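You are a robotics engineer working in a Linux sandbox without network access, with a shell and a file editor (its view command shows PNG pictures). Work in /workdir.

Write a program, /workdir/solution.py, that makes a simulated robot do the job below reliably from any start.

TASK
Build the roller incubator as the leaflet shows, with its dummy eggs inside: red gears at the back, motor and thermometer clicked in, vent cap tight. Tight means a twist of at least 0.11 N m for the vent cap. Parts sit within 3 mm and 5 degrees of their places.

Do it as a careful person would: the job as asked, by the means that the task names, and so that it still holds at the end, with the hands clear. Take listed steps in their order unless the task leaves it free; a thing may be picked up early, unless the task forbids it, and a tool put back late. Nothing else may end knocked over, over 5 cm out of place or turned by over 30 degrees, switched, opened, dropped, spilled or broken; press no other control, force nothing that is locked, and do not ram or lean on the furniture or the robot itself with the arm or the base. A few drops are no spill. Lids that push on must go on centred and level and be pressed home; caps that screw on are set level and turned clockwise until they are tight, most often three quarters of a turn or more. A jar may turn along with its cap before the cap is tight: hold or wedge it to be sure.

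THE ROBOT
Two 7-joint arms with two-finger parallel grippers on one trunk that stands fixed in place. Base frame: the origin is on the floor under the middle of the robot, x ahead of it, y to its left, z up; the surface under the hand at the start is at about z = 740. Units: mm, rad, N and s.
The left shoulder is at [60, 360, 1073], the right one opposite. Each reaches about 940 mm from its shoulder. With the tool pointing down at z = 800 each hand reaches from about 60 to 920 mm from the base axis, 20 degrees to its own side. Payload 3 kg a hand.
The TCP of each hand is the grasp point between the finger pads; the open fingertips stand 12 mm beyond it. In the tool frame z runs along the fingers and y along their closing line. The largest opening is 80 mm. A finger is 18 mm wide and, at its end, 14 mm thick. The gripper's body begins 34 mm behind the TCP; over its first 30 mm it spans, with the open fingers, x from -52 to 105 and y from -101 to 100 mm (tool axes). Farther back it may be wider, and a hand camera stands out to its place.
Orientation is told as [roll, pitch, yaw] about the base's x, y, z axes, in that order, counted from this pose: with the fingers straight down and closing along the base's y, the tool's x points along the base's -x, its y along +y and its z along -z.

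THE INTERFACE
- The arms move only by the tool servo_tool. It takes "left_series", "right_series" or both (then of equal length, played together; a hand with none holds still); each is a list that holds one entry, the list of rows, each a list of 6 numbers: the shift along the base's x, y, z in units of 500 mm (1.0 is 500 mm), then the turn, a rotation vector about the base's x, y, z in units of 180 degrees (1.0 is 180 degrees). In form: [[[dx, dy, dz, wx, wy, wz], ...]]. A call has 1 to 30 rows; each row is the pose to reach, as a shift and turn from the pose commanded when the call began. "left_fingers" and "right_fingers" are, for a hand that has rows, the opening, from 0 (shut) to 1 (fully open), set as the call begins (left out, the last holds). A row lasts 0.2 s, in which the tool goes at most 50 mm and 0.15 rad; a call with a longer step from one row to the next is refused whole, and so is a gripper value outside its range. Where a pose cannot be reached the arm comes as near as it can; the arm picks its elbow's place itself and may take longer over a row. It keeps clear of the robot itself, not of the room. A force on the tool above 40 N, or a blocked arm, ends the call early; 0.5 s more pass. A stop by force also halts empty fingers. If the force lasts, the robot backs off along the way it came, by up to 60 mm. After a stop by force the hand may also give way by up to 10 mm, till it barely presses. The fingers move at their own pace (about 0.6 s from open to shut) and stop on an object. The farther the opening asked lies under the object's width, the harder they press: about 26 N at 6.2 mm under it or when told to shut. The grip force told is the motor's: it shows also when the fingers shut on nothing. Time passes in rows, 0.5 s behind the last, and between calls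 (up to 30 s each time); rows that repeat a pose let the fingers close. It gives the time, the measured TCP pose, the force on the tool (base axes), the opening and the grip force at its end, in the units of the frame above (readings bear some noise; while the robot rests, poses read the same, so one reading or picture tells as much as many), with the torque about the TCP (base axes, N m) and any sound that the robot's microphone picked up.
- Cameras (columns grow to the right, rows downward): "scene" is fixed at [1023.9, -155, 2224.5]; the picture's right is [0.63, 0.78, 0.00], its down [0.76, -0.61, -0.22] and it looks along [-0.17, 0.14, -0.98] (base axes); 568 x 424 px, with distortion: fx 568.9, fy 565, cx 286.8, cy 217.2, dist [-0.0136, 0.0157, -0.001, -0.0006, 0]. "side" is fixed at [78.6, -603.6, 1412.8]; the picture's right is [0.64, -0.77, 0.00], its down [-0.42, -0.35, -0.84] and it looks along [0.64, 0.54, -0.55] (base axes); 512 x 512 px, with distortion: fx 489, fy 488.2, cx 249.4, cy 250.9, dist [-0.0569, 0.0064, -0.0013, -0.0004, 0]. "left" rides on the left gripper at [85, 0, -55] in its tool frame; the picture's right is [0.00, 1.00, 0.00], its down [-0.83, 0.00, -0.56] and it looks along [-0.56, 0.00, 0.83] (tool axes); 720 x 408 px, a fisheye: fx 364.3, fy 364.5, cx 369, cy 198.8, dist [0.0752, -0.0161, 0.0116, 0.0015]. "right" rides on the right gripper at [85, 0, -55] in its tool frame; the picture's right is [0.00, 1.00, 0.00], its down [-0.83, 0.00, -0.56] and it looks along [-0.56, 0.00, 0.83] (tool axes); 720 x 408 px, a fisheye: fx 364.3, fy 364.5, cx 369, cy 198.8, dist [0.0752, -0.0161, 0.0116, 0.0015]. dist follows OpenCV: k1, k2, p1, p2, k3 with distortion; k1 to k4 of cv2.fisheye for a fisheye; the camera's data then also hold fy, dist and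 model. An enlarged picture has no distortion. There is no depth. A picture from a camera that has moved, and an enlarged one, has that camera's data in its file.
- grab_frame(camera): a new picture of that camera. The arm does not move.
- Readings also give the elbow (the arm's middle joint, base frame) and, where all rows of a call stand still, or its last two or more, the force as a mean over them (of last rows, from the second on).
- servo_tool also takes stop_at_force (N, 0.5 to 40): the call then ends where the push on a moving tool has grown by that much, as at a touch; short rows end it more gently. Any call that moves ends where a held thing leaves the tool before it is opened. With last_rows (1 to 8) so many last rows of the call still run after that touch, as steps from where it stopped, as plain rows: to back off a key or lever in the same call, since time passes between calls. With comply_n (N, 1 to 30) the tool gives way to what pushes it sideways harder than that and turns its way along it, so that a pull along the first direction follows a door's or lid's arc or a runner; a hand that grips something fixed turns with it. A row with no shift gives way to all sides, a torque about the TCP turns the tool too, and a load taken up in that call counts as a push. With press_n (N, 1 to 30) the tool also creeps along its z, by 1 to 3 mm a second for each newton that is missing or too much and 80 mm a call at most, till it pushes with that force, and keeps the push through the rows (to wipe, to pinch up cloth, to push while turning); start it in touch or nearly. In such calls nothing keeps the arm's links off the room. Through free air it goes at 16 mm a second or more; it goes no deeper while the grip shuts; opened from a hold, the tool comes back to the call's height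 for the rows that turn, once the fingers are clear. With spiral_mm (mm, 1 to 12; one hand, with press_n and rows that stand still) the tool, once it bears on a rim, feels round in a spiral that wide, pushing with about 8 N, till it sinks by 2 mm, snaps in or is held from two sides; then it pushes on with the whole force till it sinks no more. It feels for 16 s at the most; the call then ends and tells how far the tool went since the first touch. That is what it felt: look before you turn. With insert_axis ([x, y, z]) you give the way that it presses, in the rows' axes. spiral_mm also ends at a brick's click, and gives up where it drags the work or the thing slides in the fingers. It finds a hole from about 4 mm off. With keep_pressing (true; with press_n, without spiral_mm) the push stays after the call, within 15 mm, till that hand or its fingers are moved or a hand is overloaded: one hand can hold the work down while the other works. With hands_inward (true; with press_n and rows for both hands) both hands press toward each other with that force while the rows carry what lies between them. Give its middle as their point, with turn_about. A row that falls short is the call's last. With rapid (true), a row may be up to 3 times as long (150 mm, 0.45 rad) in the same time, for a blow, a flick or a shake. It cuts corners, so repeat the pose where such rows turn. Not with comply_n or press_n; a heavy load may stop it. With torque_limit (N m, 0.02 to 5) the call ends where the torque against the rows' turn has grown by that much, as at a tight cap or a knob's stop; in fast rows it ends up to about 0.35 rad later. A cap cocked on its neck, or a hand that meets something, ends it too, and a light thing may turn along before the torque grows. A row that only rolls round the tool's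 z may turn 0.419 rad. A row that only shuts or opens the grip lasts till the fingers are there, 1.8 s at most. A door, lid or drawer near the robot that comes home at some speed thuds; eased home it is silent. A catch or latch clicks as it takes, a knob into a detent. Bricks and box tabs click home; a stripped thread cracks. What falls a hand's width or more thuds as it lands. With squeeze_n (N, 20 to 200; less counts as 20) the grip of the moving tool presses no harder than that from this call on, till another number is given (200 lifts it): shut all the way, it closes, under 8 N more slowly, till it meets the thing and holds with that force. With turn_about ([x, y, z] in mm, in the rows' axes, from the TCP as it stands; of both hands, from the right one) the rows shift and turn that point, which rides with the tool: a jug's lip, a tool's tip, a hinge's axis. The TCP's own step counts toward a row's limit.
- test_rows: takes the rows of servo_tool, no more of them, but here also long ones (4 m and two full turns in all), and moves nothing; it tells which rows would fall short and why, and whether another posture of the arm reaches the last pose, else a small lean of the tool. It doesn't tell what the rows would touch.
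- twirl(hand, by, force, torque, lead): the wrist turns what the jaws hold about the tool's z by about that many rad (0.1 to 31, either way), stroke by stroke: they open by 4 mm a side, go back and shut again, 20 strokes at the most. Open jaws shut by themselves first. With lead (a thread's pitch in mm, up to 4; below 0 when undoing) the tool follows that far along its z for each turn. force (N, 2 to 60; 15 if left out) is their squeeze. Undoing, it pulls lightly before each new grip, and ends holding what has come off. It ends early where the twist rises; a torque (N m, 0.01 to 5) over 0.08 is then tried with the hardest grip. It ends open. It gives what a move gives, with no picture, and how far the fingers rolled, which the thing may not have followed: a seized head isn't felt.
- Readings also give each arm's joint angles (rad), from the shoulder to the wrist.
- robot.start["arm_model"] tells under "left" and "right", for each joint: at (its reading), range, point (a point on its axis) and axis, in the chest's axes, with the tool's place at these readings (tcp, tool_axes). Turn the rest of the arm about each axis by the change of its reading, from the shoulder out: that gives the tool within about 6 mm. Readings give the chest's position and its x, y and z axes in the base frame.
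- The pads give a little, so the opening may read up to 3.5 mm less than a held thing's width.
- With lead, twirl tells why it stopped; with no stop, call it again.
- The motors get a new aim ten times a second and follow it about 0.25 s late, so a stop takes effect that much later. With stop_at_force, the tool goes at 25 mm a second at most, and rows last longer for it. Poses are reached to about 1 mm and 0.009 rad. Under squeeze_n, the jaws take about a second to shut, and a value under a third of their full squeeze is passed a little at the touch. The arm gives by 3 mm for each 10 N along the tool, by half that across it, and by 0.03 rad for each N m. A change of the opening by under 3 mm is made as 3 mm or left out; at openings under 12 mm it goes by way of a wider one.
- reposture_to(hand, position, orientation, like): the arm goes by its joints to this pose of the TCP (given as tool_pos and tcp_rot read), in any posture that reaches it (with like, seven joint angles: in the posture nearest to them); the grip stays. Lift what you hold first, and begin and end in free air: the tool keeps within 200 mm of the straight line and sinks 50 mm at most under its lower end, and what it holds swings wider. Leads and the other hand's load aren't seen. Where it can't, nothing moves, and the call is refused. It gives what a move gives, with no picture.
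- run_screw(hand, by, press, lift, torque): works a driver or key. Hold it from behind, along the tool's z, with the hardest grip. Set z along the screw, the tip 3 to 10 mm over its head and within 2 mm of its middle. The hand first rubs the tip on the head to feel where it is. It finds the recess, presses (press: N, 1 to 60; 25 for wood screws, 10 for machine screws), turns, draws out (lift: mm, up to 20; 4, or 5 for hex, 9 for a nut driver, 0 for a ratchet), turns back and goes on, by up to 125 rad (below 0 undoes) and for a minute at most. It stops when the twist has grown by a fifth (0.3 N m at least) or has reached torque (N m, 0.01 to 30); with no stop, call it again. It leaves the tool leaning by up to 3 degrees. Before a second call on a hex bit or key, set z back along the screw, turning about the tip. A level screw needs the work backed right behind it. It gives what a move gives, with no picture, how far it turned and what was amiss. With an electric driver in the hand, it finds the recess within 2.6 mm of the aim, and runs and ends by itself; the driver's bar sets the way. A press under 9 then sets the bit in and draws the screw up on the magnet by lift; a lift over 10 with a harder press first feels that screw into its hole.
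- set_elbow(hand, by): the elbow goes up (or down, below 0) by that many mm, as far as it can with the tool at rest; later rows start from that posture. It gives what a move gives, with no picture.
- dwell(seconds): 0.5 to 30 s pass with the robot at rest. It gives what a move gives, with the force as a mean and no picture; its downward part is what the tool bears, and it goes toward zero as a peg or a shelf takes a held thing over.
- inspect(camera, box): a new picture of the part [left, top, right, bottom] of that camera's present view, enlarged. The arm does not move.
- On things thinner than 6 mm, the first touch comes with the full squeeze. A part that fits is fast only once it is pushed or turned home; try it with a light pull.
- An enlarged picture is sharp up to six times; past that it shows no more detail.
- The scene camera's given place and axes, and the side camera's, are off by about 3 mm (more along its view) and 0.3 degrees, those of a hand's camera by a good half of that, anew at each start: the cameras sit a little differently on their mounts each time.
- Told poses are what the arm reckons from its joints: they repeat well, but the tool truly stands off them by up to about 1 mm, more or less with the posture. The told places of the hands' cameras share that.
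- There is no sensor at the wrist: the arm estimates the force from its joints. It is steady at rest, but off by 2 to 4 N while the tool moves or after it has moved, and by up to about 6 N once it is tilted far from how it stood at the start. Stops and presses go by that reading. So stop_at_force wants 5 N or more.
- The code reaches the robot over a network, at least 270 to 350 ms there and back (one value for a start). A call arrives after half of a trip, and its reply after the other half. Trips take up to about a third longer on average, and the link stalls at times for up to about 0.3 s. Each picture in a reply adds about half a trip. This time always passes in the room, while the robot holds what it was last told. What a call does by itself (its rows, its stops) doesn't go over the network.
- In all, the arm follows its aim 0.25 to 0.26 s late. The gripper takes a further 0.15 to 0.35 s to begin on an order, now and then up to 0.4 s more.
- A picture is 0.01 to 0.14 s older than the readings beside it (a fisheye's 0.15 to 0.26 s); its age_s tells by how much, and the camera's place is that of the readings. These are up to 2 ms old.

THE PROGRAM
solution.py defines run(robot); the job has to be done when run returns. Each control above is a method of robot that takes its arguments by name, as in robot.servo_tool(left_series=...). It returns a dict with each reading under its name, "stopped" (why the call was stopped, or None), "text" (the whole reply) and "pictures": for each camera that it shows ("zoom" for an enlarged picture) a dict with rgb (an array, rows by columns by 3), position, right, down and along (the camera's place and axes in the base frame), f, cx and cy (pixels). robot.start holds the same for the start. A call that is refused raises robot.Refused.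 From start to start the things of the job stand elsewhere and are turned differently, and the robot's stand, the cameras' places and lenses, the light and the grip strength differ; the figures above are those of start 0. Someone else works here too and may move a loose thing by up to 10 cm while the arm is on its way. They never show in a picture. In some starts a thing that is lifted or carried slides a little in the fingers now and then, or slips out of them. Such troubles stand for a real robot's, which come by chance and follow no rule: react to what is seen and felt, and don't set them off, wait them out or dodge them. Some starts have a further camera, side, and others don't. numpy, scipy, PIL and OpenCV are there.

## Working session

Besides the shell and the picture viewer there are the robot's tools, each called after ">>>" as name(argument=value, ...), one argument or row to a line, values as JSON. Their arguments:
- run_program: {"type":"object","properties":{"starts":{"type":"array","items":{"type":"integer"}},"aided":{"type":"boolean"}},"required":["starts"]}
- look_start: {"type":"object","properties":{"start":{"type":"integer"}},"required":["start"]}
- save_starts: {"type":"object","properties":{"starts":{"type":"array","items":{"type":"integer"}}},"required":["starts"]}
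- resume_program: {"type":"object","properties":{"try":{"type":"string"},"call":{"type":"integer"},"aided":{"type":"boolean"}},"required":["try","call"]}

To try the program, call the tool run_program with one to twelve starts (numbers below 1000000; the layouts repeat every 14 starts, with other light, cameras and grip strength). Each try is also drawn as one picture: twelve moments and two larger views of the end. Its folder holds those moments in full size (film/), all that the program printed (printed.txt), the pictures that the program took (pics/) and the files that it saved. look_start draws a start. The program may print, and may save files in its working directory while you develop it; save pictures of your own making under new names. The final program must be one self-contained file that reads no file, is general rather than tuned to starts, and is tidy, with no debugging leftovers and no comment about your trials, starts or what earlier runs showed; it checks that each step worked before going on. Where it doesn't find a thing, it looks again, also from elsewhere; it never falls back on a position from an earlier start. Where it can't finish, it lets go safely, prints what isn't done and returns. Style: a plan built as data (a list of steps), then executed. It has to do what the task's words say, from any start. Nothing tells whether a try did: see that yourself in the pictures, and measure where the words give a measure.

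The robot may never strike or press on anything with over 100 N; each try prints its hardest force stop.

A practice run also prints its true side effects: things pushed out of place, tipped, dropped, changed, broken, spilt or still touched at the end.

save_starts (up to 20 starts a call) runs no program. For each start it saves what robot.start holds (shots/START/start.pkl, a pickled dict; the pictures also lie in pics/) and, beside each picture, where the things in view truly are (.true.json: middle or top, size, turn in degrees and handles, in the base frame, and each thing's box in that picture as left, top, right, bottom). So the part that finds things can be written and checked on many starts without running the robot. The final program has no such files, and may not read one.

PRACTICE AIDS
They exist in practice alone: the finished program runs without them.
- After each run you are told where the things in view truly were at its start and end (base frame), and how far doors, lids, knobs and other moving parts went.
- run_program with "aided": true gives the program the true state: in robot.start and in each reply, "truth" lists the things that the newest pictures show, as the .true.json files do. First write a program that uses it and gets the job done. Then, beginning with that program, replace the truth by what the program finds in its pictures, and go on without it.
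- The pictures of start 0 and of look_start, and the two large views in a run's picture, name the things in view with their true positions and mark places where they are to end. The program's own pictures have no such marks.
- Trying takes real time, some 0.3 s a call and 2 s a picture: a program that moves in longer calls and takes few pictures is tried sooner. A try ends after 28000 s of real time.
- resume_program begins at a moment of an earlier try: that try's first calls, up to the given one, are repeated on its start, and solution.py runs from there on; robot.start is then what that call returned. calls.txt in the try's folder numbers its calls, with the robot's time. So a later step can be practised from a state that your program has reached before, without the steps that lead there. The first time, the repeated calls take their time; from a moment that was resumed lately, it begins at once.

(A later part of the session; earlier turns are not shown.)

```bash
cd /workdir && cat src/b_cam.py src/d_parts.py
```

```text
# ---------------------------------------------------------------- pictures

# Colours against the table top: log(red / green) and log(blue / green) with their spreads, and the
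# range of log(brightness).
COLOURS = {
    "table": (0.0, 0.15, 0.0, 0.11, -1.4, 0.3), "clear": (0.17, 0.1, 0.0, 0.08, -0.4, 0.45),
    "white": (0.3, 0.11, -0.05, 0.18, 0.1, 9), "grey": (0.26, 0.1, 0.035, 0.07, -0.9, 0.1),
    "black": (0.26, 0.13, 0.0, 0.14, -9, -0.15), "steel": (0.3, 0.13, 0.0, 0.1, -0.3, 9),
    "egg": (0.18, 0.14, -0.03, 0.07, 0.15, 9), "blue": (-0.15, 0.22, 0.28, 0.13, -9, 9),
    "green": (-0.25, 0.25, -0.34, 0.15, -9, 9), "red": (1.0, 0.35, -0.08, 0.2, -9, 9),
    "yellow": (0.45, 0.25, -0.8, 0.4, -9, 9), "brass": (0.6, 0.35, -0.9, 0.6, -9, 9)}


def likeness(colour, tint, shade=0.0):
    """How much these tints look like the colour, from 0 to 1; it may be darker by `shade`."""
    red, red_spread, blue, blue_spread, dark, bright = COLOURS[colour]
    off = ((tint[..., 0] - red) / red_spread) ** 2 + ((tint[..., 1] - blue) / blue_spread) ** 2
    off += (np.maximum(np.maximum(dark - shade - tint[..., 2], tint[..., 2] - bright), 0) / 0.12) ** 2
    return 1 / (1 + (off / 2) ** 2)


class Picture:
    """One picture with its camera's model; T is the camera's pose (x right, y down, z along)."""

    def __init__(self, data, hides=()):
        self.rgb = np.ascontiguousarray(data["rgb"])
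        u, _, v = np.linalg.svd(np.array([data["right"], data["down"], data["along"]], float).T)
        self.T = self.told = pose(data["position"], u @ v)
        self.focal = np.array([data["f"], data.get("fy", data["f"])], float)
        self.centre = np.array([data["cx"], data["cy"]], float)
        self.model, self.dist = data.get("model"), np.array(data.get("dist", [0.0] * 5), float)
        self.smooth = cv2.GaussianBlur(self.rgb.astype(np.float32), (0, 0), 1.0)
        self.hides, self.clear = list(hides), 1 - self.covered(hides)
        log = np.log(cv2.GaussianBlur(self.rgb.astype(np.float32), (0, 0), 0.6) + 8)
        tint = np.stack([log[..., 0] - log[..., 1], log[..., 2] - log[..., 1], log[..., 1]], -1)
        teal = (tint[..., 0] < -0.17) & (np.abs(tint[..., 1]) < 0.14) & (tint[..., 2] > 4.1)
        self.tint = tint - (np.median(tint[teal], 0) if teal.mean() > 0.04 else np.float32([-0.31, 0.0, 4.9]))

    @property
    def eye(self):
        return self.T[:3, 3]

    def project(self, points, T=None):
        q = apply(inv(self.T if T is None else T), points)
        p, k = q[..., :2] / np.maximum(q[..., 2:], 1e-3), self.dist
        r2 = dot(p, p)[..., None]
        if self.model == "fisheye":
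            t = np.arctan(np.sqrt(r2) + 1e-9)
            p = p / (np.sqrt(r2) + 1e-9) * t * np.polyval([*k[3::-1], 1], t * t)
        elif self.model:
            r2 = np.minimum(r2, 1.5)
            p = p * (np.polyval([k[4], k[1], k[0], 1], r2) + 2 * (p @ k[[3, 2]])[..., None]) + r2 * k[[3, 2]]
        return p * self.focal + self.centre

    def covered(self, bodies):
        """A mask of the pixels in which these bodies lie."""
        mask = np.zeros(self.rgb.shape[:2], np.uint8)
        for solids, T in bodies:
            for solid in solids:
                points = apply(T, solid.skin(6 + solid.half.max() / 6))
                ahead = points[unit(points - self.eye) @ self.T[:3, 2] > 0.2]
                if len(ahead) and solid.colour != "clear":
                    cv2.fillConvexPoly(mask, cv2.convexHull(np.clip(self.project(ahead), -2000, 2000).astype(np.int32)), 1)
        return mask

    def inside(self, uv, margin=2):
        return ((uv > margin) & (uv < np.array(self.rgb.shape[1::-1]) - 1 - margin)).all(-1)

    def sample(self, uv, image=None):
        flat = uv.reshape(-1, uv.shape[-2], 2).astype(np.float32)
        got = cv2.remap(self.smooth if image is None else image, flat, None, cv2.INTER_LINEAR,
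                        borderMode=cv2.BORDER_REPLICATE)
        return got.reshape(*uv.shape[:-1], -1)

    def shows(self, uv):
        """Which of these pixels lie in the picture and clear of the fingers."""
        return self.inside(uv) & (self.sample(uv, self.clear)[..., 0] > 0)


Outline = namedtuple("Outline", "points tangents sides")


def outline(picture, solids, T, step, others=()):
    """The edges of a shape that this picture should show, in the shape's own frame."""
    eye, bodies = picture.eye, [(solids, T), *others, *picture.hides]
    found = [s.edges(apply(inv(T), eye), step) for s in solids if s.colour not in ("clear", "hidden")]
    points, tangents = np.vstack([p for p, _ in found]), np.vstack([t for _, t in found])
    world = apply(T, points)
    keep = picture.inside(picture.project(world), 6)
    keep[keep] = cast(bodies, eye, unit(world[keep] - eye))[0] > np.linalg.norm(world[keep] - eye, axis=1) - 0.3
    points, tangents, world = points[keep], tangents[keep], world[keep]
    across = np.cross(unit(world - eye), tangents @ T[:3, :3].T)
    (d1, n1, c1), (d2, n2, c2) = [cast(bodies, eye, unit(world + unit(across) * s - eye)) for s in (-0.4, 0.4)]
    step_in_depth = np.abs(np.minimum(d1, 1e5) - np.minimum(d2, 1e5)) > 4
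    real = ((c1 != c2) | (np.abs(dot(n1, n2)) < 0.8) | step_in_depth) & (np.linalg.norm(across, axis=1) > 0.3)
    real &= (c1 != "hidden") & (c2 != "hidden")
    return Outline(points[real], tangents[real], np.stack([c1, c2], 1)[real])


def edge_normals(picture, edges, T, camera=None):
    """Pixels of the edge points, and image normals that point from their first side to their second."""
    uv = picture.project(apply(T, edges.points), camera)
    along = unit(picture.project(apply(T, edges.points + edges.tangents * 0.1), camera) - uv)
    return uv, np.stack([-along[:, 1], along[:, 0]], 1)


def edge_response(picture, uv, normal, reach):
    """Offsets along the normals, and how strong an edge peaks at each of them."""
    offsets = np.arange(-reach - 2, reach + 3, dtype=float)
    line = uv[:, None] + normal[:, None] * offsets[:, None]
    side = normal[:, None, ::-1] * [1, -1]
    profile = sum(picture.sample(line + side * k) for k in (-3, -1.5, 0, 1.5, 3)) / 5
    g = np.linalg.norm(profile[:, 2:] - profile[:, :-2], axis=-1) / (profile[:, 1:-1].mean(-1) + 50)
    a, b, c = g[:, :-2], g[:, 1:-1], g[:, 2:]
    peak = (b > a) & (b >= c)
    fine = np.where(peak, 0.5 * (a - c) / np.minimum(a - 2 * b + c, -1e-9), 0)
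    return offsets[2:-2] + fine, peak * b ** 2 / (b ** 2 + 0.12 ** 2)


def fit_edges(pictures, solids, model, sigma, widths, step=3.0, others=()):
    """Fit parameters x, so that the shape's edges fall on the pictures' edges.

    model(x, picture) gives the poses of the shape and of the camera; sigma is the prior spread of x,
    widths the search widths (mm), from coarse to fine. Returns x and the share of edges that match.
    """
    x, sigma, share = np.zeros(len(sigma)), np.array(sigma, float), 0.0
    for width in widths:
        rows = []
        for picture in pictures:
            T, picture.T = model(x, picture)
            edges = outline(picture, solids, T, step, others)
            if len(edges.points) < 5:
                continue
            uv, normal = edge_normals(picture, edges, T)
            scale = picture.focal[0] / np.linalg.norm(apply(T, edges.points) - picture.eye, axis=1)
            spread = np.maximum(width * scale, 0.8)[:, None]
            offsets, strength = edge_response(picture, uv, normal, int(min(3 * spread.max(), 70)) + 1)
            slopes = []
            for nudge in np.diag(sigma) * 0.01:
                moved, camera = model(x + nudge, picture)
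                slopes.append(dot(picture.project(apply(moved, edges.points), camera) - uv, normal) * 100)
            rows.append((np.array(slopes).T, offsets, strength, spread))
        move = np.zeros(len(x))
        for _ in range(8):
            lhs, rhs, matched = np.eye(len(x)), -x / sigma, [[0.0]]
            for slopes, offsets, strength, spread in rows:
                w = strength * np.exp(-0.5 * ((offsets - (slopes @ move)[:, None]) / spread) ** 2)
                total = w.sum(1)
                weight = total / (total + 0.15) / spread[:, 0] ** 2
                lhs += slopes.T @ (slopes * weight[:, None])
                rhs += slopes.T @ (weight * dot(w, offsets) / (total + 1e-9))
                matched.append(total / (total + 0.15))
            move, share = np.linalg.solve(lhs, rhs), float(np.concatenate(matched).mean())
        x = x + move * sigma
    return x, share


# ---------------------------------------------------------------- the kit

TABLE = 740.0
HALF_TURN = [np.eye(4), pose(turn=Z * math.pi)]
ANY_TURN = [pose(turn=Z * a * DEG) for a in range(0, 360, 15)]
ROLLS = [pose(turn=X * a * DEG) for a in (0, 10, -10, 20, -20)]
SLOTS = (-40.0, 4.0, 48.0, 92.0)

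Grip = namedtuple("Grip", "T width cost")


class Kind:
    """A sort of thing: its shape, the ways it rests on the table, the turns that leave it alike, where it
    can be gripped, and the seats that it offers to other things."""

    def __init__(self, name, solids, rests=(np.eye(4),), turns=HALF_TURN, grips=(), seats=()):
        self.name, self.solids, self.rests, self.turns, self.grips, self.seats = name, solids, rests, turns, grips, seats

    def sweep(self, rest):
        """Through how many degrees it turns on the table, resting like this, till it looks the same again."""
        return 360 // sum(abs(apply(rest @ turn @ inv(rest), Z)[2] - 1) < 1e-6 for turn in self.turns)


def lying(height, turn=(0, 0, 0), middle=0.0):
    """A way to rest on the table: turned like this, with the point `middle` of its z axis at this height."""
    return pose(Z * height, turn) @ pose(-Z * middle)


def grips(width, points, leans, closing=Y, up=Z, cost=0.0):
    """Grips at these points of a part, coming from `up` leaned about the closing line, the camera on either side."""
    found = []
    for point in points:
        for lean in leans:
            z = apply(pose(turn=closing * lean * DEG), -up)
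            for y in (closing, -closing):
                found.append(Grip(pose(point, np.array([np.cross(y, z), y, z]).T), width, cost))
    return found


def grips_over(floor, width, leans, closing, cost=0.0):
    """Grips on a part's z axis with the lowest corners of the fingertips at this height."""
    return [grip for lean in leans for grip in grips(
        width, [Z * (floor + 12 * math.cos(lean * DEG) + 9 * math.sin(lean * DEG))], [lean], closing, cost=cost)]


def block_grips(width, middle, closing, up, half_up, half_side, leans):
    """Grips round a block, each aimed at its middle and just inside its faces."""
    found = []
    for lean in leans:
        out = apply(pose(turn=closing * lean * DEG), up)
        face = min(half_up / (abs(math.cos(lean * DEG)) + 1e-9), half_side / (abs(math.sin(lean * DEG)) + 1e-9))
        found += grips(width, [middle + out * (face - 7.5)], [lean], closing, up)
    return found


def base_solids():
    solids = [box("yellow", 190, 270, (0, 40)), *fence("yellow", 172, 252, (40, 49.5), 6),
              *fence("white", (-36.6, 20.6), (-29.6, 81.6), (40, 46), 4.4),
              *fence("white", (22.65, 67.35), (-109.35, -74.65), (40, 51.5), 4.5),
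              tube("white", 48.2, (40, 50), (-45, -92, 0), bore=41.5),
              tube("brass", 7, (-75, 103), (56, 0, 57.5), axis=Y), box("white", (49, 63), (103, 109), (40, 67))]
    ends = [-58, *np.add.outer(SLOTS, [-4.65, 4.65]).ravel(), 110]
    for s in (-1, 1):
        x = (63 * s, 73 * s)
        solids += [box("white", x, (-58, 110), (40, 74)), box("white", 22, (135 * s, 157 * s), (0, 3))]
        solids += [box("white", x, ends[i:i + 2], (74, 85)) for i in range(0, 10, 2)]
        solids += [tube("steel", 6, (85, 94), (68 * s, y, 0)) for y in (-18, 70)]
    return solids


def rack_solids():
    ends = [-90, *np.add.outer([-66, -22, 22, 66], [-4.65, 4.65]).ravel(), 90]
    solids = [box("white", 146, 179, (0, 6))]
    for x in ((-73, -63), (63, 73)):
        solids += [box("white", x, 180, (6, 20))] + [box("white", x, ends[i:i + 2], (20, 26)) for i in range(0, 10, 2)]
    return solids


LEANS = (0, 10, -10, 20, -20, 30, -30, 40, -40)
TIPPING = (0, 10, 20, 30, 35, 40, 50, 55, 60, 70, 80, 90, 100, 110, 120, 130)

POT = Kind("wick pot", [tube("blue", 38, (0, 34)), tube("white", 16, (34, 46))],
           [np.eye(4), lying(19, X * 90 * DEG, 17)], ANY_TURN,
           block_grips(38, Z * 17, Y, Z, 19, 19, (*TIPPING, 45)))
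PAN = Kind("water pan", [box("blue", 56, 110, (0, 2.7)), *fence("blue", 51, 105, (2.7, 9), 2.5), box("blue", 6, 43, (2.7, 21))],
           [np.eye(4)], HALF_TURN, grips_over(11.5, 6, (0, 10, 20, 30, 40), X) + grips_over(11.5, 43, (0, 10, 20, 30), Y, 1))
MOTOR = Kind("turning motor", [box("black", 44, 34, (0, 42)), tube("steel", 25, (42, 48))],
             [lying(17, X * 90 * DEG, 21), np.eye(4), lying(22, Y * 90 * DEG, 21)], HALF_TURN,
             block_grips(44, Z * 21, X, Z, 21, 17, TIPPING) + block_grips(34, Z * 21, Y, Z, 21, 22, TIPPING)
             + block_grips(48, Z * 23, Z, Y, 14, 14, LEANS))
ROLLER = Kind("egg roller", [tube(colour, across, along, axis=X) for colour, across, along in (
    ("grey", 24, 112), ("white", 29, (-59, -56)), ("white", 29, (-5.5, -2.5)), ("red", 29.5, (51, 59)),
    ("white", 12, 124), ("steel", 8, 146))], [lying(14.7)], ROLLS,
    [grip for x in (11, -19, 32, -36, -44) for z in (-1, 2.5) for grip in grips(24, [(x, 0, z)], LEANS, cost=abs(x) / 60 + z / 5)])
BAR = Kind("keeper bar", [box("green", 13, 160, (0, 12)), *[tube("hole", 7.3, (11, 12.02), (0, y, 0)) for y in (-44, 44)]],
           [np.eye(4)], HALF_TURN,
           [grip for y in (0, 44, 72) for grip in grips(13, [(0, y, 16.2)], LEANS, X, cost=y / 60)])
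EGG = Kind("dummy egg", [Solid("ball", "egg", np.eye(4), (24, 19, 19))], [lying(19)], HALF_TURN,
           [grip for width, turn in ((38, 0), (40.7, 30), (40.7, -30), (45.7, 60), (45.7, -60), (48, 90))
            for z, leans in ((4.5, (0, 5)), (6.3, (10, 20, 30, 40)))
            for grip in grips(width, [Z * z], leans, apply(pose(turn=Z * turn * DEG), Y), cost=abs(turn) / 20)])
COVER = Kind("incubator cover", [box("clear", 170, 250, (0, 90)), box("black", 70, 16, (90, 114)),
                                 tube("white", 23, (90, 100), (0, 92, 0), bore=14),
                                 tube("black", 18, (90, 98), (0, -92, 0), bore=6)], [np.eye(4)], [np.eye(4)],
             grips(16, [Z * 107], LEANS) + grips(16, [(x, 0, 107) for x in (-15, 15)], LEANS, cost=1.5)
             + grips(70, [Z * 107], LEANS, X, cost=1.5))
THERMOMETER = Kind("stem thermometer", [tube("steel", 32, (0, 13)), tube("steel", 5, (-28, 0))],
                   [lying(13, X * math.pi), lying(16, X * 90 * DEG, 6.5)], ANY_TURN,
                   grips(32, [Z * 10], (0, 10, 20, 30)) + grips(32, [(4, 0, 9)], (40, 50, 55, 60)) + grips(32, [(4, 0, 6.5)], (70, 90, 110))
                   + grips(5, [(3, 0, -18)], (120, 125, 150)))
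CAP = Kind("vent cap", [tube("red", 32.5, (0, 15))], [np.eye(4)], ANY_TURN,
           grips(32.5, [Z * 14.5], (0,)) + grips(32.5, [Z * 17], (15, 30, 40, 45)))
BASE = Kind("base", base_solids(), [np.eye(4)], [np.eye(4)], seats=[(ROLLER, pose((0, y, 78))) for y in SLOTS])
RACK = Kind("roller rack", rack_solids(), [np.eye(4)], seats=[(ROLLER, pose((0, y, 24))) for y in (-66, -22, 22, 66)])
CRADLE = Kind("egg cradle", [box("white", 60, 180, (0, 6)),
                             *[w for y in (-60, 0, 60) for w in fence("white", 36, (y - 14.5, y + 14.5), (6, 12), 3)]],
              [np.eye(4)], seats=[(EGG, pose((0, y, 25.5))) for y in (-60, 0, 60)])
STAND = Kind("thermometer stand", [tube("white", 48, (0, 5.5)), tube("white", 20, (5.5, 32), bore=7)], [np.eye(4)],
             ANY_TURN, seats=[(THERMOMETER, pose(Z * 32))])
```

```bash
cd /workdir && cat src/e_see.py
```

```text
# ---------------------------------------------------------------- finding things in pictures

ON_TABLE = (8, 8, 0.02, 1e-4, 1e-4, 0.15)
SEATED = (1, 1, 0.02, 1e-4, 1e-4, 0.02)
ANYHOW = (4, 4, 3, 0.1, 0.1, 0.15)
CELL = 2.0

Sighting = namedtuple("Sighting", "score T")


def finger_shadow(width):
    """What a hand hides from its own camera."""
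    solids = [box("hidden", 40, 200, (-60, -33))]
    for s in (-1, 1):
        solids += [box("hidden", 21, (s * (width / 2 - 0.5), s * (width / 2 + 16)), (-8, 13.5)),
                   box("hidden", 23, (s * (width / 2 + 5), s * (width / 2 + 22)), (-16, -6)),
                   box("hidden", 24, (s * (width / 2 + 10), s * (width / 2 + 29)), (-36, -14))]
    return solids


def skin(kind, step):
    return np.vstack([s.skin(step + s.half.max() / 12) for s in kind.solids])


def middle(kind, T):
    return apply(T, kind.solids[0].frame[:3, 3])


def grid(low, high, cell, z=0.0):
    x, y = np.meshgrid(np.arange(low[0], high[0], cell), np.arange(low[1], high[1], cell), indexing="ij")
    return np.stack([x, y, np.full(x.shape, float(z))], -1)


def top_view(solids, T, points):
    """Height (-inf beside it) and colour of a shape, seen from above at these points."""
    eye = T[:3, 3] * [1, 1, 0] + Z * 1e5
    rays = unit(points.reshape(-1, 3) * [1, 1, 0] - eye)
    depth, _, colour = cast([(solids, T)], eye, rays)
    return (eye[2] + depth * rays[:, 2]).reshape(points.shape[:-1]), colour.reshape(points.shape[:-1])


def template(kind, rest):
    """Sample points of a resting shape as (colour, weight, points); the last entry is the ring round it."""
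    corners = apply(rest, skin(kind, 10))
    points = grid(corners.min(0) - 9, corners.max(0) + 9, 1.0)
    points[..., 2], colours = top_view(kind.solids, rest, points)

    def some(mask, count):
        found = points[mask]
        return found[np.random.default_rng(0).permutation(len(found))[:count]]

    samples = []
    for colour in sorted(set(colours.ravel()) & set(COLOURS), key=lambda c: -np.sum(colours == c)):
        patch = (colours == colour).astype(np.uint8)
        rim = cv2.erode(patch, np.ones((3, 3), np.uint8)) > cv2.erode(patch, np.ones((17, 17), np.uint8))
        if rim.sum() > 10:
            samples.append((colour, math.sqrt(min(patch.sum(), 600)), some(rim, 12 if patch.sum() < 600 else 36)))
    outside = cv2.distanceTransform((colours == "").astype(np.uint8), cv2.DIST_L2, 3)
    points[..., 2] = np.median(samples[0][2][:, 2])
    return samples + [("round " + samples[0][0], 25.0, some((outside > 3) & (outside < 7), 36))]


class Overhead:
    """The colours of a stretch of the table at any height, each spot from the picture that sees it best."""

    def __init__(self, pictures, low, high, known):
        self.floor, self.tints, self.layers = grid(low, high, CELL, TABLE), {}, {}
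        self.images = [(p, np.dstack([p.tint, cv2.dilate(p.covered(known), np.ones((3, 3)))])) for p in pictures]

    def tint(self, z):
        """For each spot: its tint, and whether a known thing accounts for it."""
        if z not in self.tints:
            points = self.floor + Z * z
            tint, nearest = np.full((*points.shape[:2], 4), np.nan, np.float32), np.full(points.shape[:2], np.inf)
            for picture, image in self.images:
                far = np.linalg.norm((points - picture.eye) * [1, 1, 0.5], axis=-1)
                uv = picture.project(points)
                better = (far < nearest) & picture.shows(uv)
                tint[better], nearest[better] = picture.sample(uv, image)[better], far[better]
            self.tints[z] = tint
        return self.tints[z]

    def layer(self, colour, z):
        z = 6 * round(z / 6)
        if (colour, z) not in self.layers:
            tint = self.tint(z)
            like = likeness(colour.split()[-1], tint) * (1 - 0.7 * tint[..., 3])
            if colour.startswith("round"):
                like = (1 - like) * (0.6 + 0.4 * likeness("table", tint))
                like = np.fmax(like, 0.8 * self.layer(colour, 0)) if z > 0 else like
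            self.layers[colour, z] = np.nan_to_num(like, nan=0.4)
        return self.layers[colour, z]

    def candidates(self, kind, rest):
        """Rough poses at which the colours suit a shape that rests like this."""
        samples = template(kind, rest)
        radius = max(np.hypot(*points[:, :2].T).max() for _, _, points in samples)
        pad, (nx, ny) = int(radius / CELL) + 2, self.floor.shape[:2]
        layers = {(colour, z): np.pad(self.layer(colour, z), pad, constant_values=0.4)
                  for colour, _, points in samples for z in np.unique(6 * np.round(points[:, 2] / 6))}
        sweep, found = kind.sweep(rest) * DEG, []
        for yaw in np.arange(0, sweep, sweep if sweep < 1 else np.clip(5 / radius, 4 * DEG, 10 * DEG)):
            score = 0
            for colour, weight, points in samples:
                cells = np.round(apply(pose(turn=Z * yaw), points) / CELL).astype(int) + pad
                total = sum(layers[colour, 6 * round(z / 6)][i:i + nx, j:j + ny] for (i, j, _), z in zip(cells, points[:, 2]))
                score = score + np.log(total / len(points) + 0.1) * np.float32(weight / sum(s[1] for s in samples))
            peaks = (score > math.log(0.55)) & (score == cv2.dilate(score, np.ones((15, 15), np.uint8)))
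            found += [Sighting(math.exp(score[i, j]), pose(self.floor[i, j], Z * yaw) @ rest) for i, j in np.argwhere(peaks)[:200]]
        return found


def difference(kind, A, B):
    """Distance and angle between two poses of a shape, its symmetries aside."""
    far = np.linalg.norm(middle(kind, A) - middle(kind, B))
    if kind.turns is ANY_TURN or kind in (EGG, ROLLER):
        axis = Z if kind.turns is ANY_TURN else X
        return far, min(np.linalg.norm(swing((A @ turn)[:3, :3] @ axis + 1e-6, B[:3, :3] @ axis)) for turn in kind.turns[:2])
    return far, min(gap(A @ turn, B)[1] for turn in kind.turns)


def distinct(kind, found, count, allowed=lambda T: True):
    """The best few sightings that differ from one another."""
    kept = []
    for sighting in sorted(found, key=lambda s: -s.score):
        if all(np.any(np.greater(difference(kind, sighting.T, s.T), (12, 0.6))) for s in kept) and allowed(sighting.T):
            kept.append(sighting)
        if len(kept) == count:
            break
    return kept


def overlaps(kind, T, others):
    """Whether a shape at T would stick in one of the others."""
    points = apply(T, kind.solids[0].skin(12)) * 0.8 + middle(kind, T) * 0.2
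    return any(solid.distance(apply(inv(at), points)).min() < -2 for solids, at in others
               if np.linalg.norm(at[:3, 3] - T[:3, 3]) < 300 for solid in solids if solid.colour != "clear")


def refine(pictures, kind, T, spread=ON_TABLE, others=(), frame=None, coarse=3.0):
    """The pose near T that suits the pictures' edges best; it may vary by `spread` in the axes of `frame`."""
    frame = pose(middle(kind, T)) if frame is None else frame

    def moved(x):
        return frame @ pose(x[:3], x[3:]) @ inv(frame) @ T

    widths = np.geomspace(coarse, 0.35, 3 + int(coarse))
    step = 1.5 + kind.solids[0].half.max() / 40
    x, share = fit_edges(pictures, kind.solids, lambda x, p: (moved(x), p.T), spread, widths, step, others)
    return Sighting(math.sqrt(share * agreement(pictures, kind, moved(x), others)), moved(x))


def agreement(pictures, kind, T, others=()):
    """How well the pictures show the colours of a shape at T, from 0 to 1."""
    points, seen, fits = apply(T, skin(kind, 2)), 0.0, {}
    for picture in pictures:
        rays, uv = unit(points - picture.eye), picture.project(points)
        depth, normal, colours = cast([(kind.solids, T)], picture.eye, rays)
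        facing = depth > np.linalg.norm(points - picture.eye, axis=1) - 1
        shown = facing & picture.shows(uv) & (cast(others, picture.eye, rays)[0] > depth - 1)
        seen = max(seen, shown.sum() / max(facing.sum(), 1))
        for colour in sorted(set(colours[shown]) & set(COLOURS)):
            mine = shown & (colours == colour)
            tint = picture.sample(uv[mine], picture.tint)
            like = likeness(colour, tint, 0.9 * (np.linalg.norm(points[mine] - picture.tool[:3, 3], axis=1) < 60))
            if colour in ("black", "clear"):
                mirroring = (np.abs(normal[mine, 2]) < 0.7) & (tint[:, 2] < (-0.5 if colour == "black" else 1))
                like = np.maximum(like, likeness("table", tint) * mirroring)
            fits.setdefault(colour, []).extend(like)
    if not fits:
        return 0.0
    means, weights = zip(*[(np.mean(like) * 0.9 + 0.1, math.sqrt(min(len(like), 80))) for like in fits.values()])
    return min(1, seen / 0.35) * math.exp(np.average(np.log(means), weights=weights))


def best_views(pictures, kind, T, count=3):
    """The nearest few pictures that show a shape at T."""
    points = apply(T, skin(kind, 12))
    return sorted(pictures, key=lambda p: np.linalg.norm(p.eye - T[:3, 3]) / (p.shows(p.project(points)).mean() + 0.01))[:count]


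def variants(kind, T):
    """The ways in which a thing could rest with its middle where it is at T, a quarter turn apart."""
    heading = max(T[:3, :3].T, key=lambda axis: np.hypot(*axis[:2]))
    turns = [pose(turn=Z * (math.atan2(heading[1], heading[0]) + k * math.pi / 2)) for k in range(4)]
    poses = [pose(Z * TABLE) @ turn @ rest for rest in kind.rests for turn in turns]
    return [shifted(at, (middle(kind, T) - middle(kind, at)) * [1, 1, 0]) for at in poses]


def sightings(pictures, kind, low, high, others=(), allowed=lambda T: True, count=8):
    """Where a shape may rest on a stretch of the table, the likeliest first."""
    def refined(poses):
        return [refine(best_views(pictures, kind, T), kind, T, ON_TABLE, others) for T in poses]

    view = Overhead(pictures, low, high, others)
    rough = [s for rest in kind.rests for s in view.candidates(kind, rest)]
    rough = distinct(kind, rough, count, lambda T: allowed(T) and not overlaps(kind, T, others))
    found = distinct(kind, refined(T for _, T in rough), count)
    if found and len(kind.rests) > 1:
        found += refined(T for _, T in distinct(kind, [Sighting(0, T) for T in variants(kind, found[0].T)], 12))
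    found, best = distinct(kind, found, count), 0.3
    while found and best + 0.02 < found[0].score < 0.7:
        best, T = found[0]
        nudges = [pose(turn=Z * 0.15), pose(turn=-Z * 0.15), *[pose(way * 9) for way in (0 * X, X, -X, Y, -Y)]]
        about = pose(middle(kind, T))
        found = distinct(kind, found + refined(about @ nudge @ turn @ inv(about) @ T for nudge in nudges for turn in HALF_TURN), count)
    return found


def loaded(kind):
    """A holder with its seats taken, whichever way round."""
    load = [Solid(s.kind, s.colour, seat @ s.frame, s.half) for part, seat in kind.seats for s in part.solids[:1]]
    load += [Solid(s.kind, "hidden", seat @ turn @ s.frame, s.half + 1)
             for part, seat in kind.seats for s in part.solids[1:] for turn in HALF_TURN]
    return Kind(kind.name, kind.solids + load, kind.rests, kind.turns)


def calibrate(arms, pictures, base):
    """Fit the base's pose together with how each hand's camera sits on its mount."""
    def model(x, picture):
        k = 3 + 6 * arms.index(picture.arm)
        return base @ pose((x[0], x[1], 0), Z * x[2]), picture.arm.camera(picture, x[k:k + 6])

    spread = [5, 5, 0.05] + [0.4, 0.4, 0.4, 0.0008, 0.0008, 0.0008] * 2
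    x, share = fit_edges(pictures, BASE.solids, model, spread, (4, 3, 2, 1.4, 1, 0.7, 0.5, 0.4), 5.0)
    arms[0].mount, arms[1].mount = x[3:9], x[9:]
    for picture in pictures:
        picture.T = model(x, picture)[1]
    return Sighting(share, model(x, pictures[0])[0])


class Hold:
    """How a thing sits in the fingers (T, in the tool's frame), and its edges as the hand's camera saw them then."""

    def __init__(self, picture, kind, T, others):
        self.T = self.first = T
        self.down, world = picture.tool[2, :3] * [-1, 0, -1], picture.tool @ T
        edges = outline(picture, kind.solids, world, 1.5, others)
        self.points = apply(T, edges.points)
        if len(self.points):
            uv, normals = edge_normals(picture, edges, world)
            offsets, strength = edge_response(picture, uv, normals, 7)
            scale = picture.focal[0] / np.linalg.norm(self.points - CAMERA_AT, axis=1)
            strength = strength * np.exp(-0.5 * (offsets / scale[:, None]) ** 2)
            real, offset = strength.max(1) > 0.3, np.take_along_axis(offsets, strength.argmax(1)[:, None], 1)
            self.points, self.normals, self.shifts = self.points[real], normals[real], (normals * offset)[real]

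    def follow(self, picture):
        """Find from a later picture how far the thing has slid down the pads and turned between them."""
        if len(self.points) < 20:
            return
        down = picture.tool[2, :3] * [-1, 0, -1]
        ways = unit(np.array([down] if down @ self.down > 0.95 else [down, down + self.down, self.down]))
        pivot, slides = Z * 5, np.arange(-6, 41) / 3
        step = min(0.5 / np.linalg.norm((self.points - pivot)[:, ::2], axis=1).max(), DEG)
        found = []
        for way in ways:
            for turn in np.arange(-round(0.4 / step), round(0.4 / step) + 1) * step:
                turning = turned(np.eye(4), Y * turn, pivot)
                uv = picture.project(apply(picture.tool, apply(turning, self.points) + np.outer(slides, way)[:, None])) + self.shifts
                a, b = picture.sample(uv + self.normals), picture.sample(uv - self.normals)
                contrast = np.linalg.norm(a - b, axis=-1) / ((a + b).mean(-1) / 2 + 50)
                match = np.where(picture.shows(uv), contrast ** 2 / (contrast ** 2 + 0.12 ** 2), 0.3).mean(1)
                match -= 0.06 * np.minimum(np.abs(slides), 1) + 0.06 * min(abs(turn) / DEG / 1.5, 1) + 0.15 * abs(turn)
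                found.append(Sighting(match.max(), shifted(turning, way * slides[match.argmax()])))
        best = max(found, key=lambda s: s.score)
        note("  in hand", len(self.points), round(best.score, 2), apply(best.T, pivot) - pivot, round(rotvec(best.T)[1] / DEG, 1))
        self.T = best.T @ self.first
```

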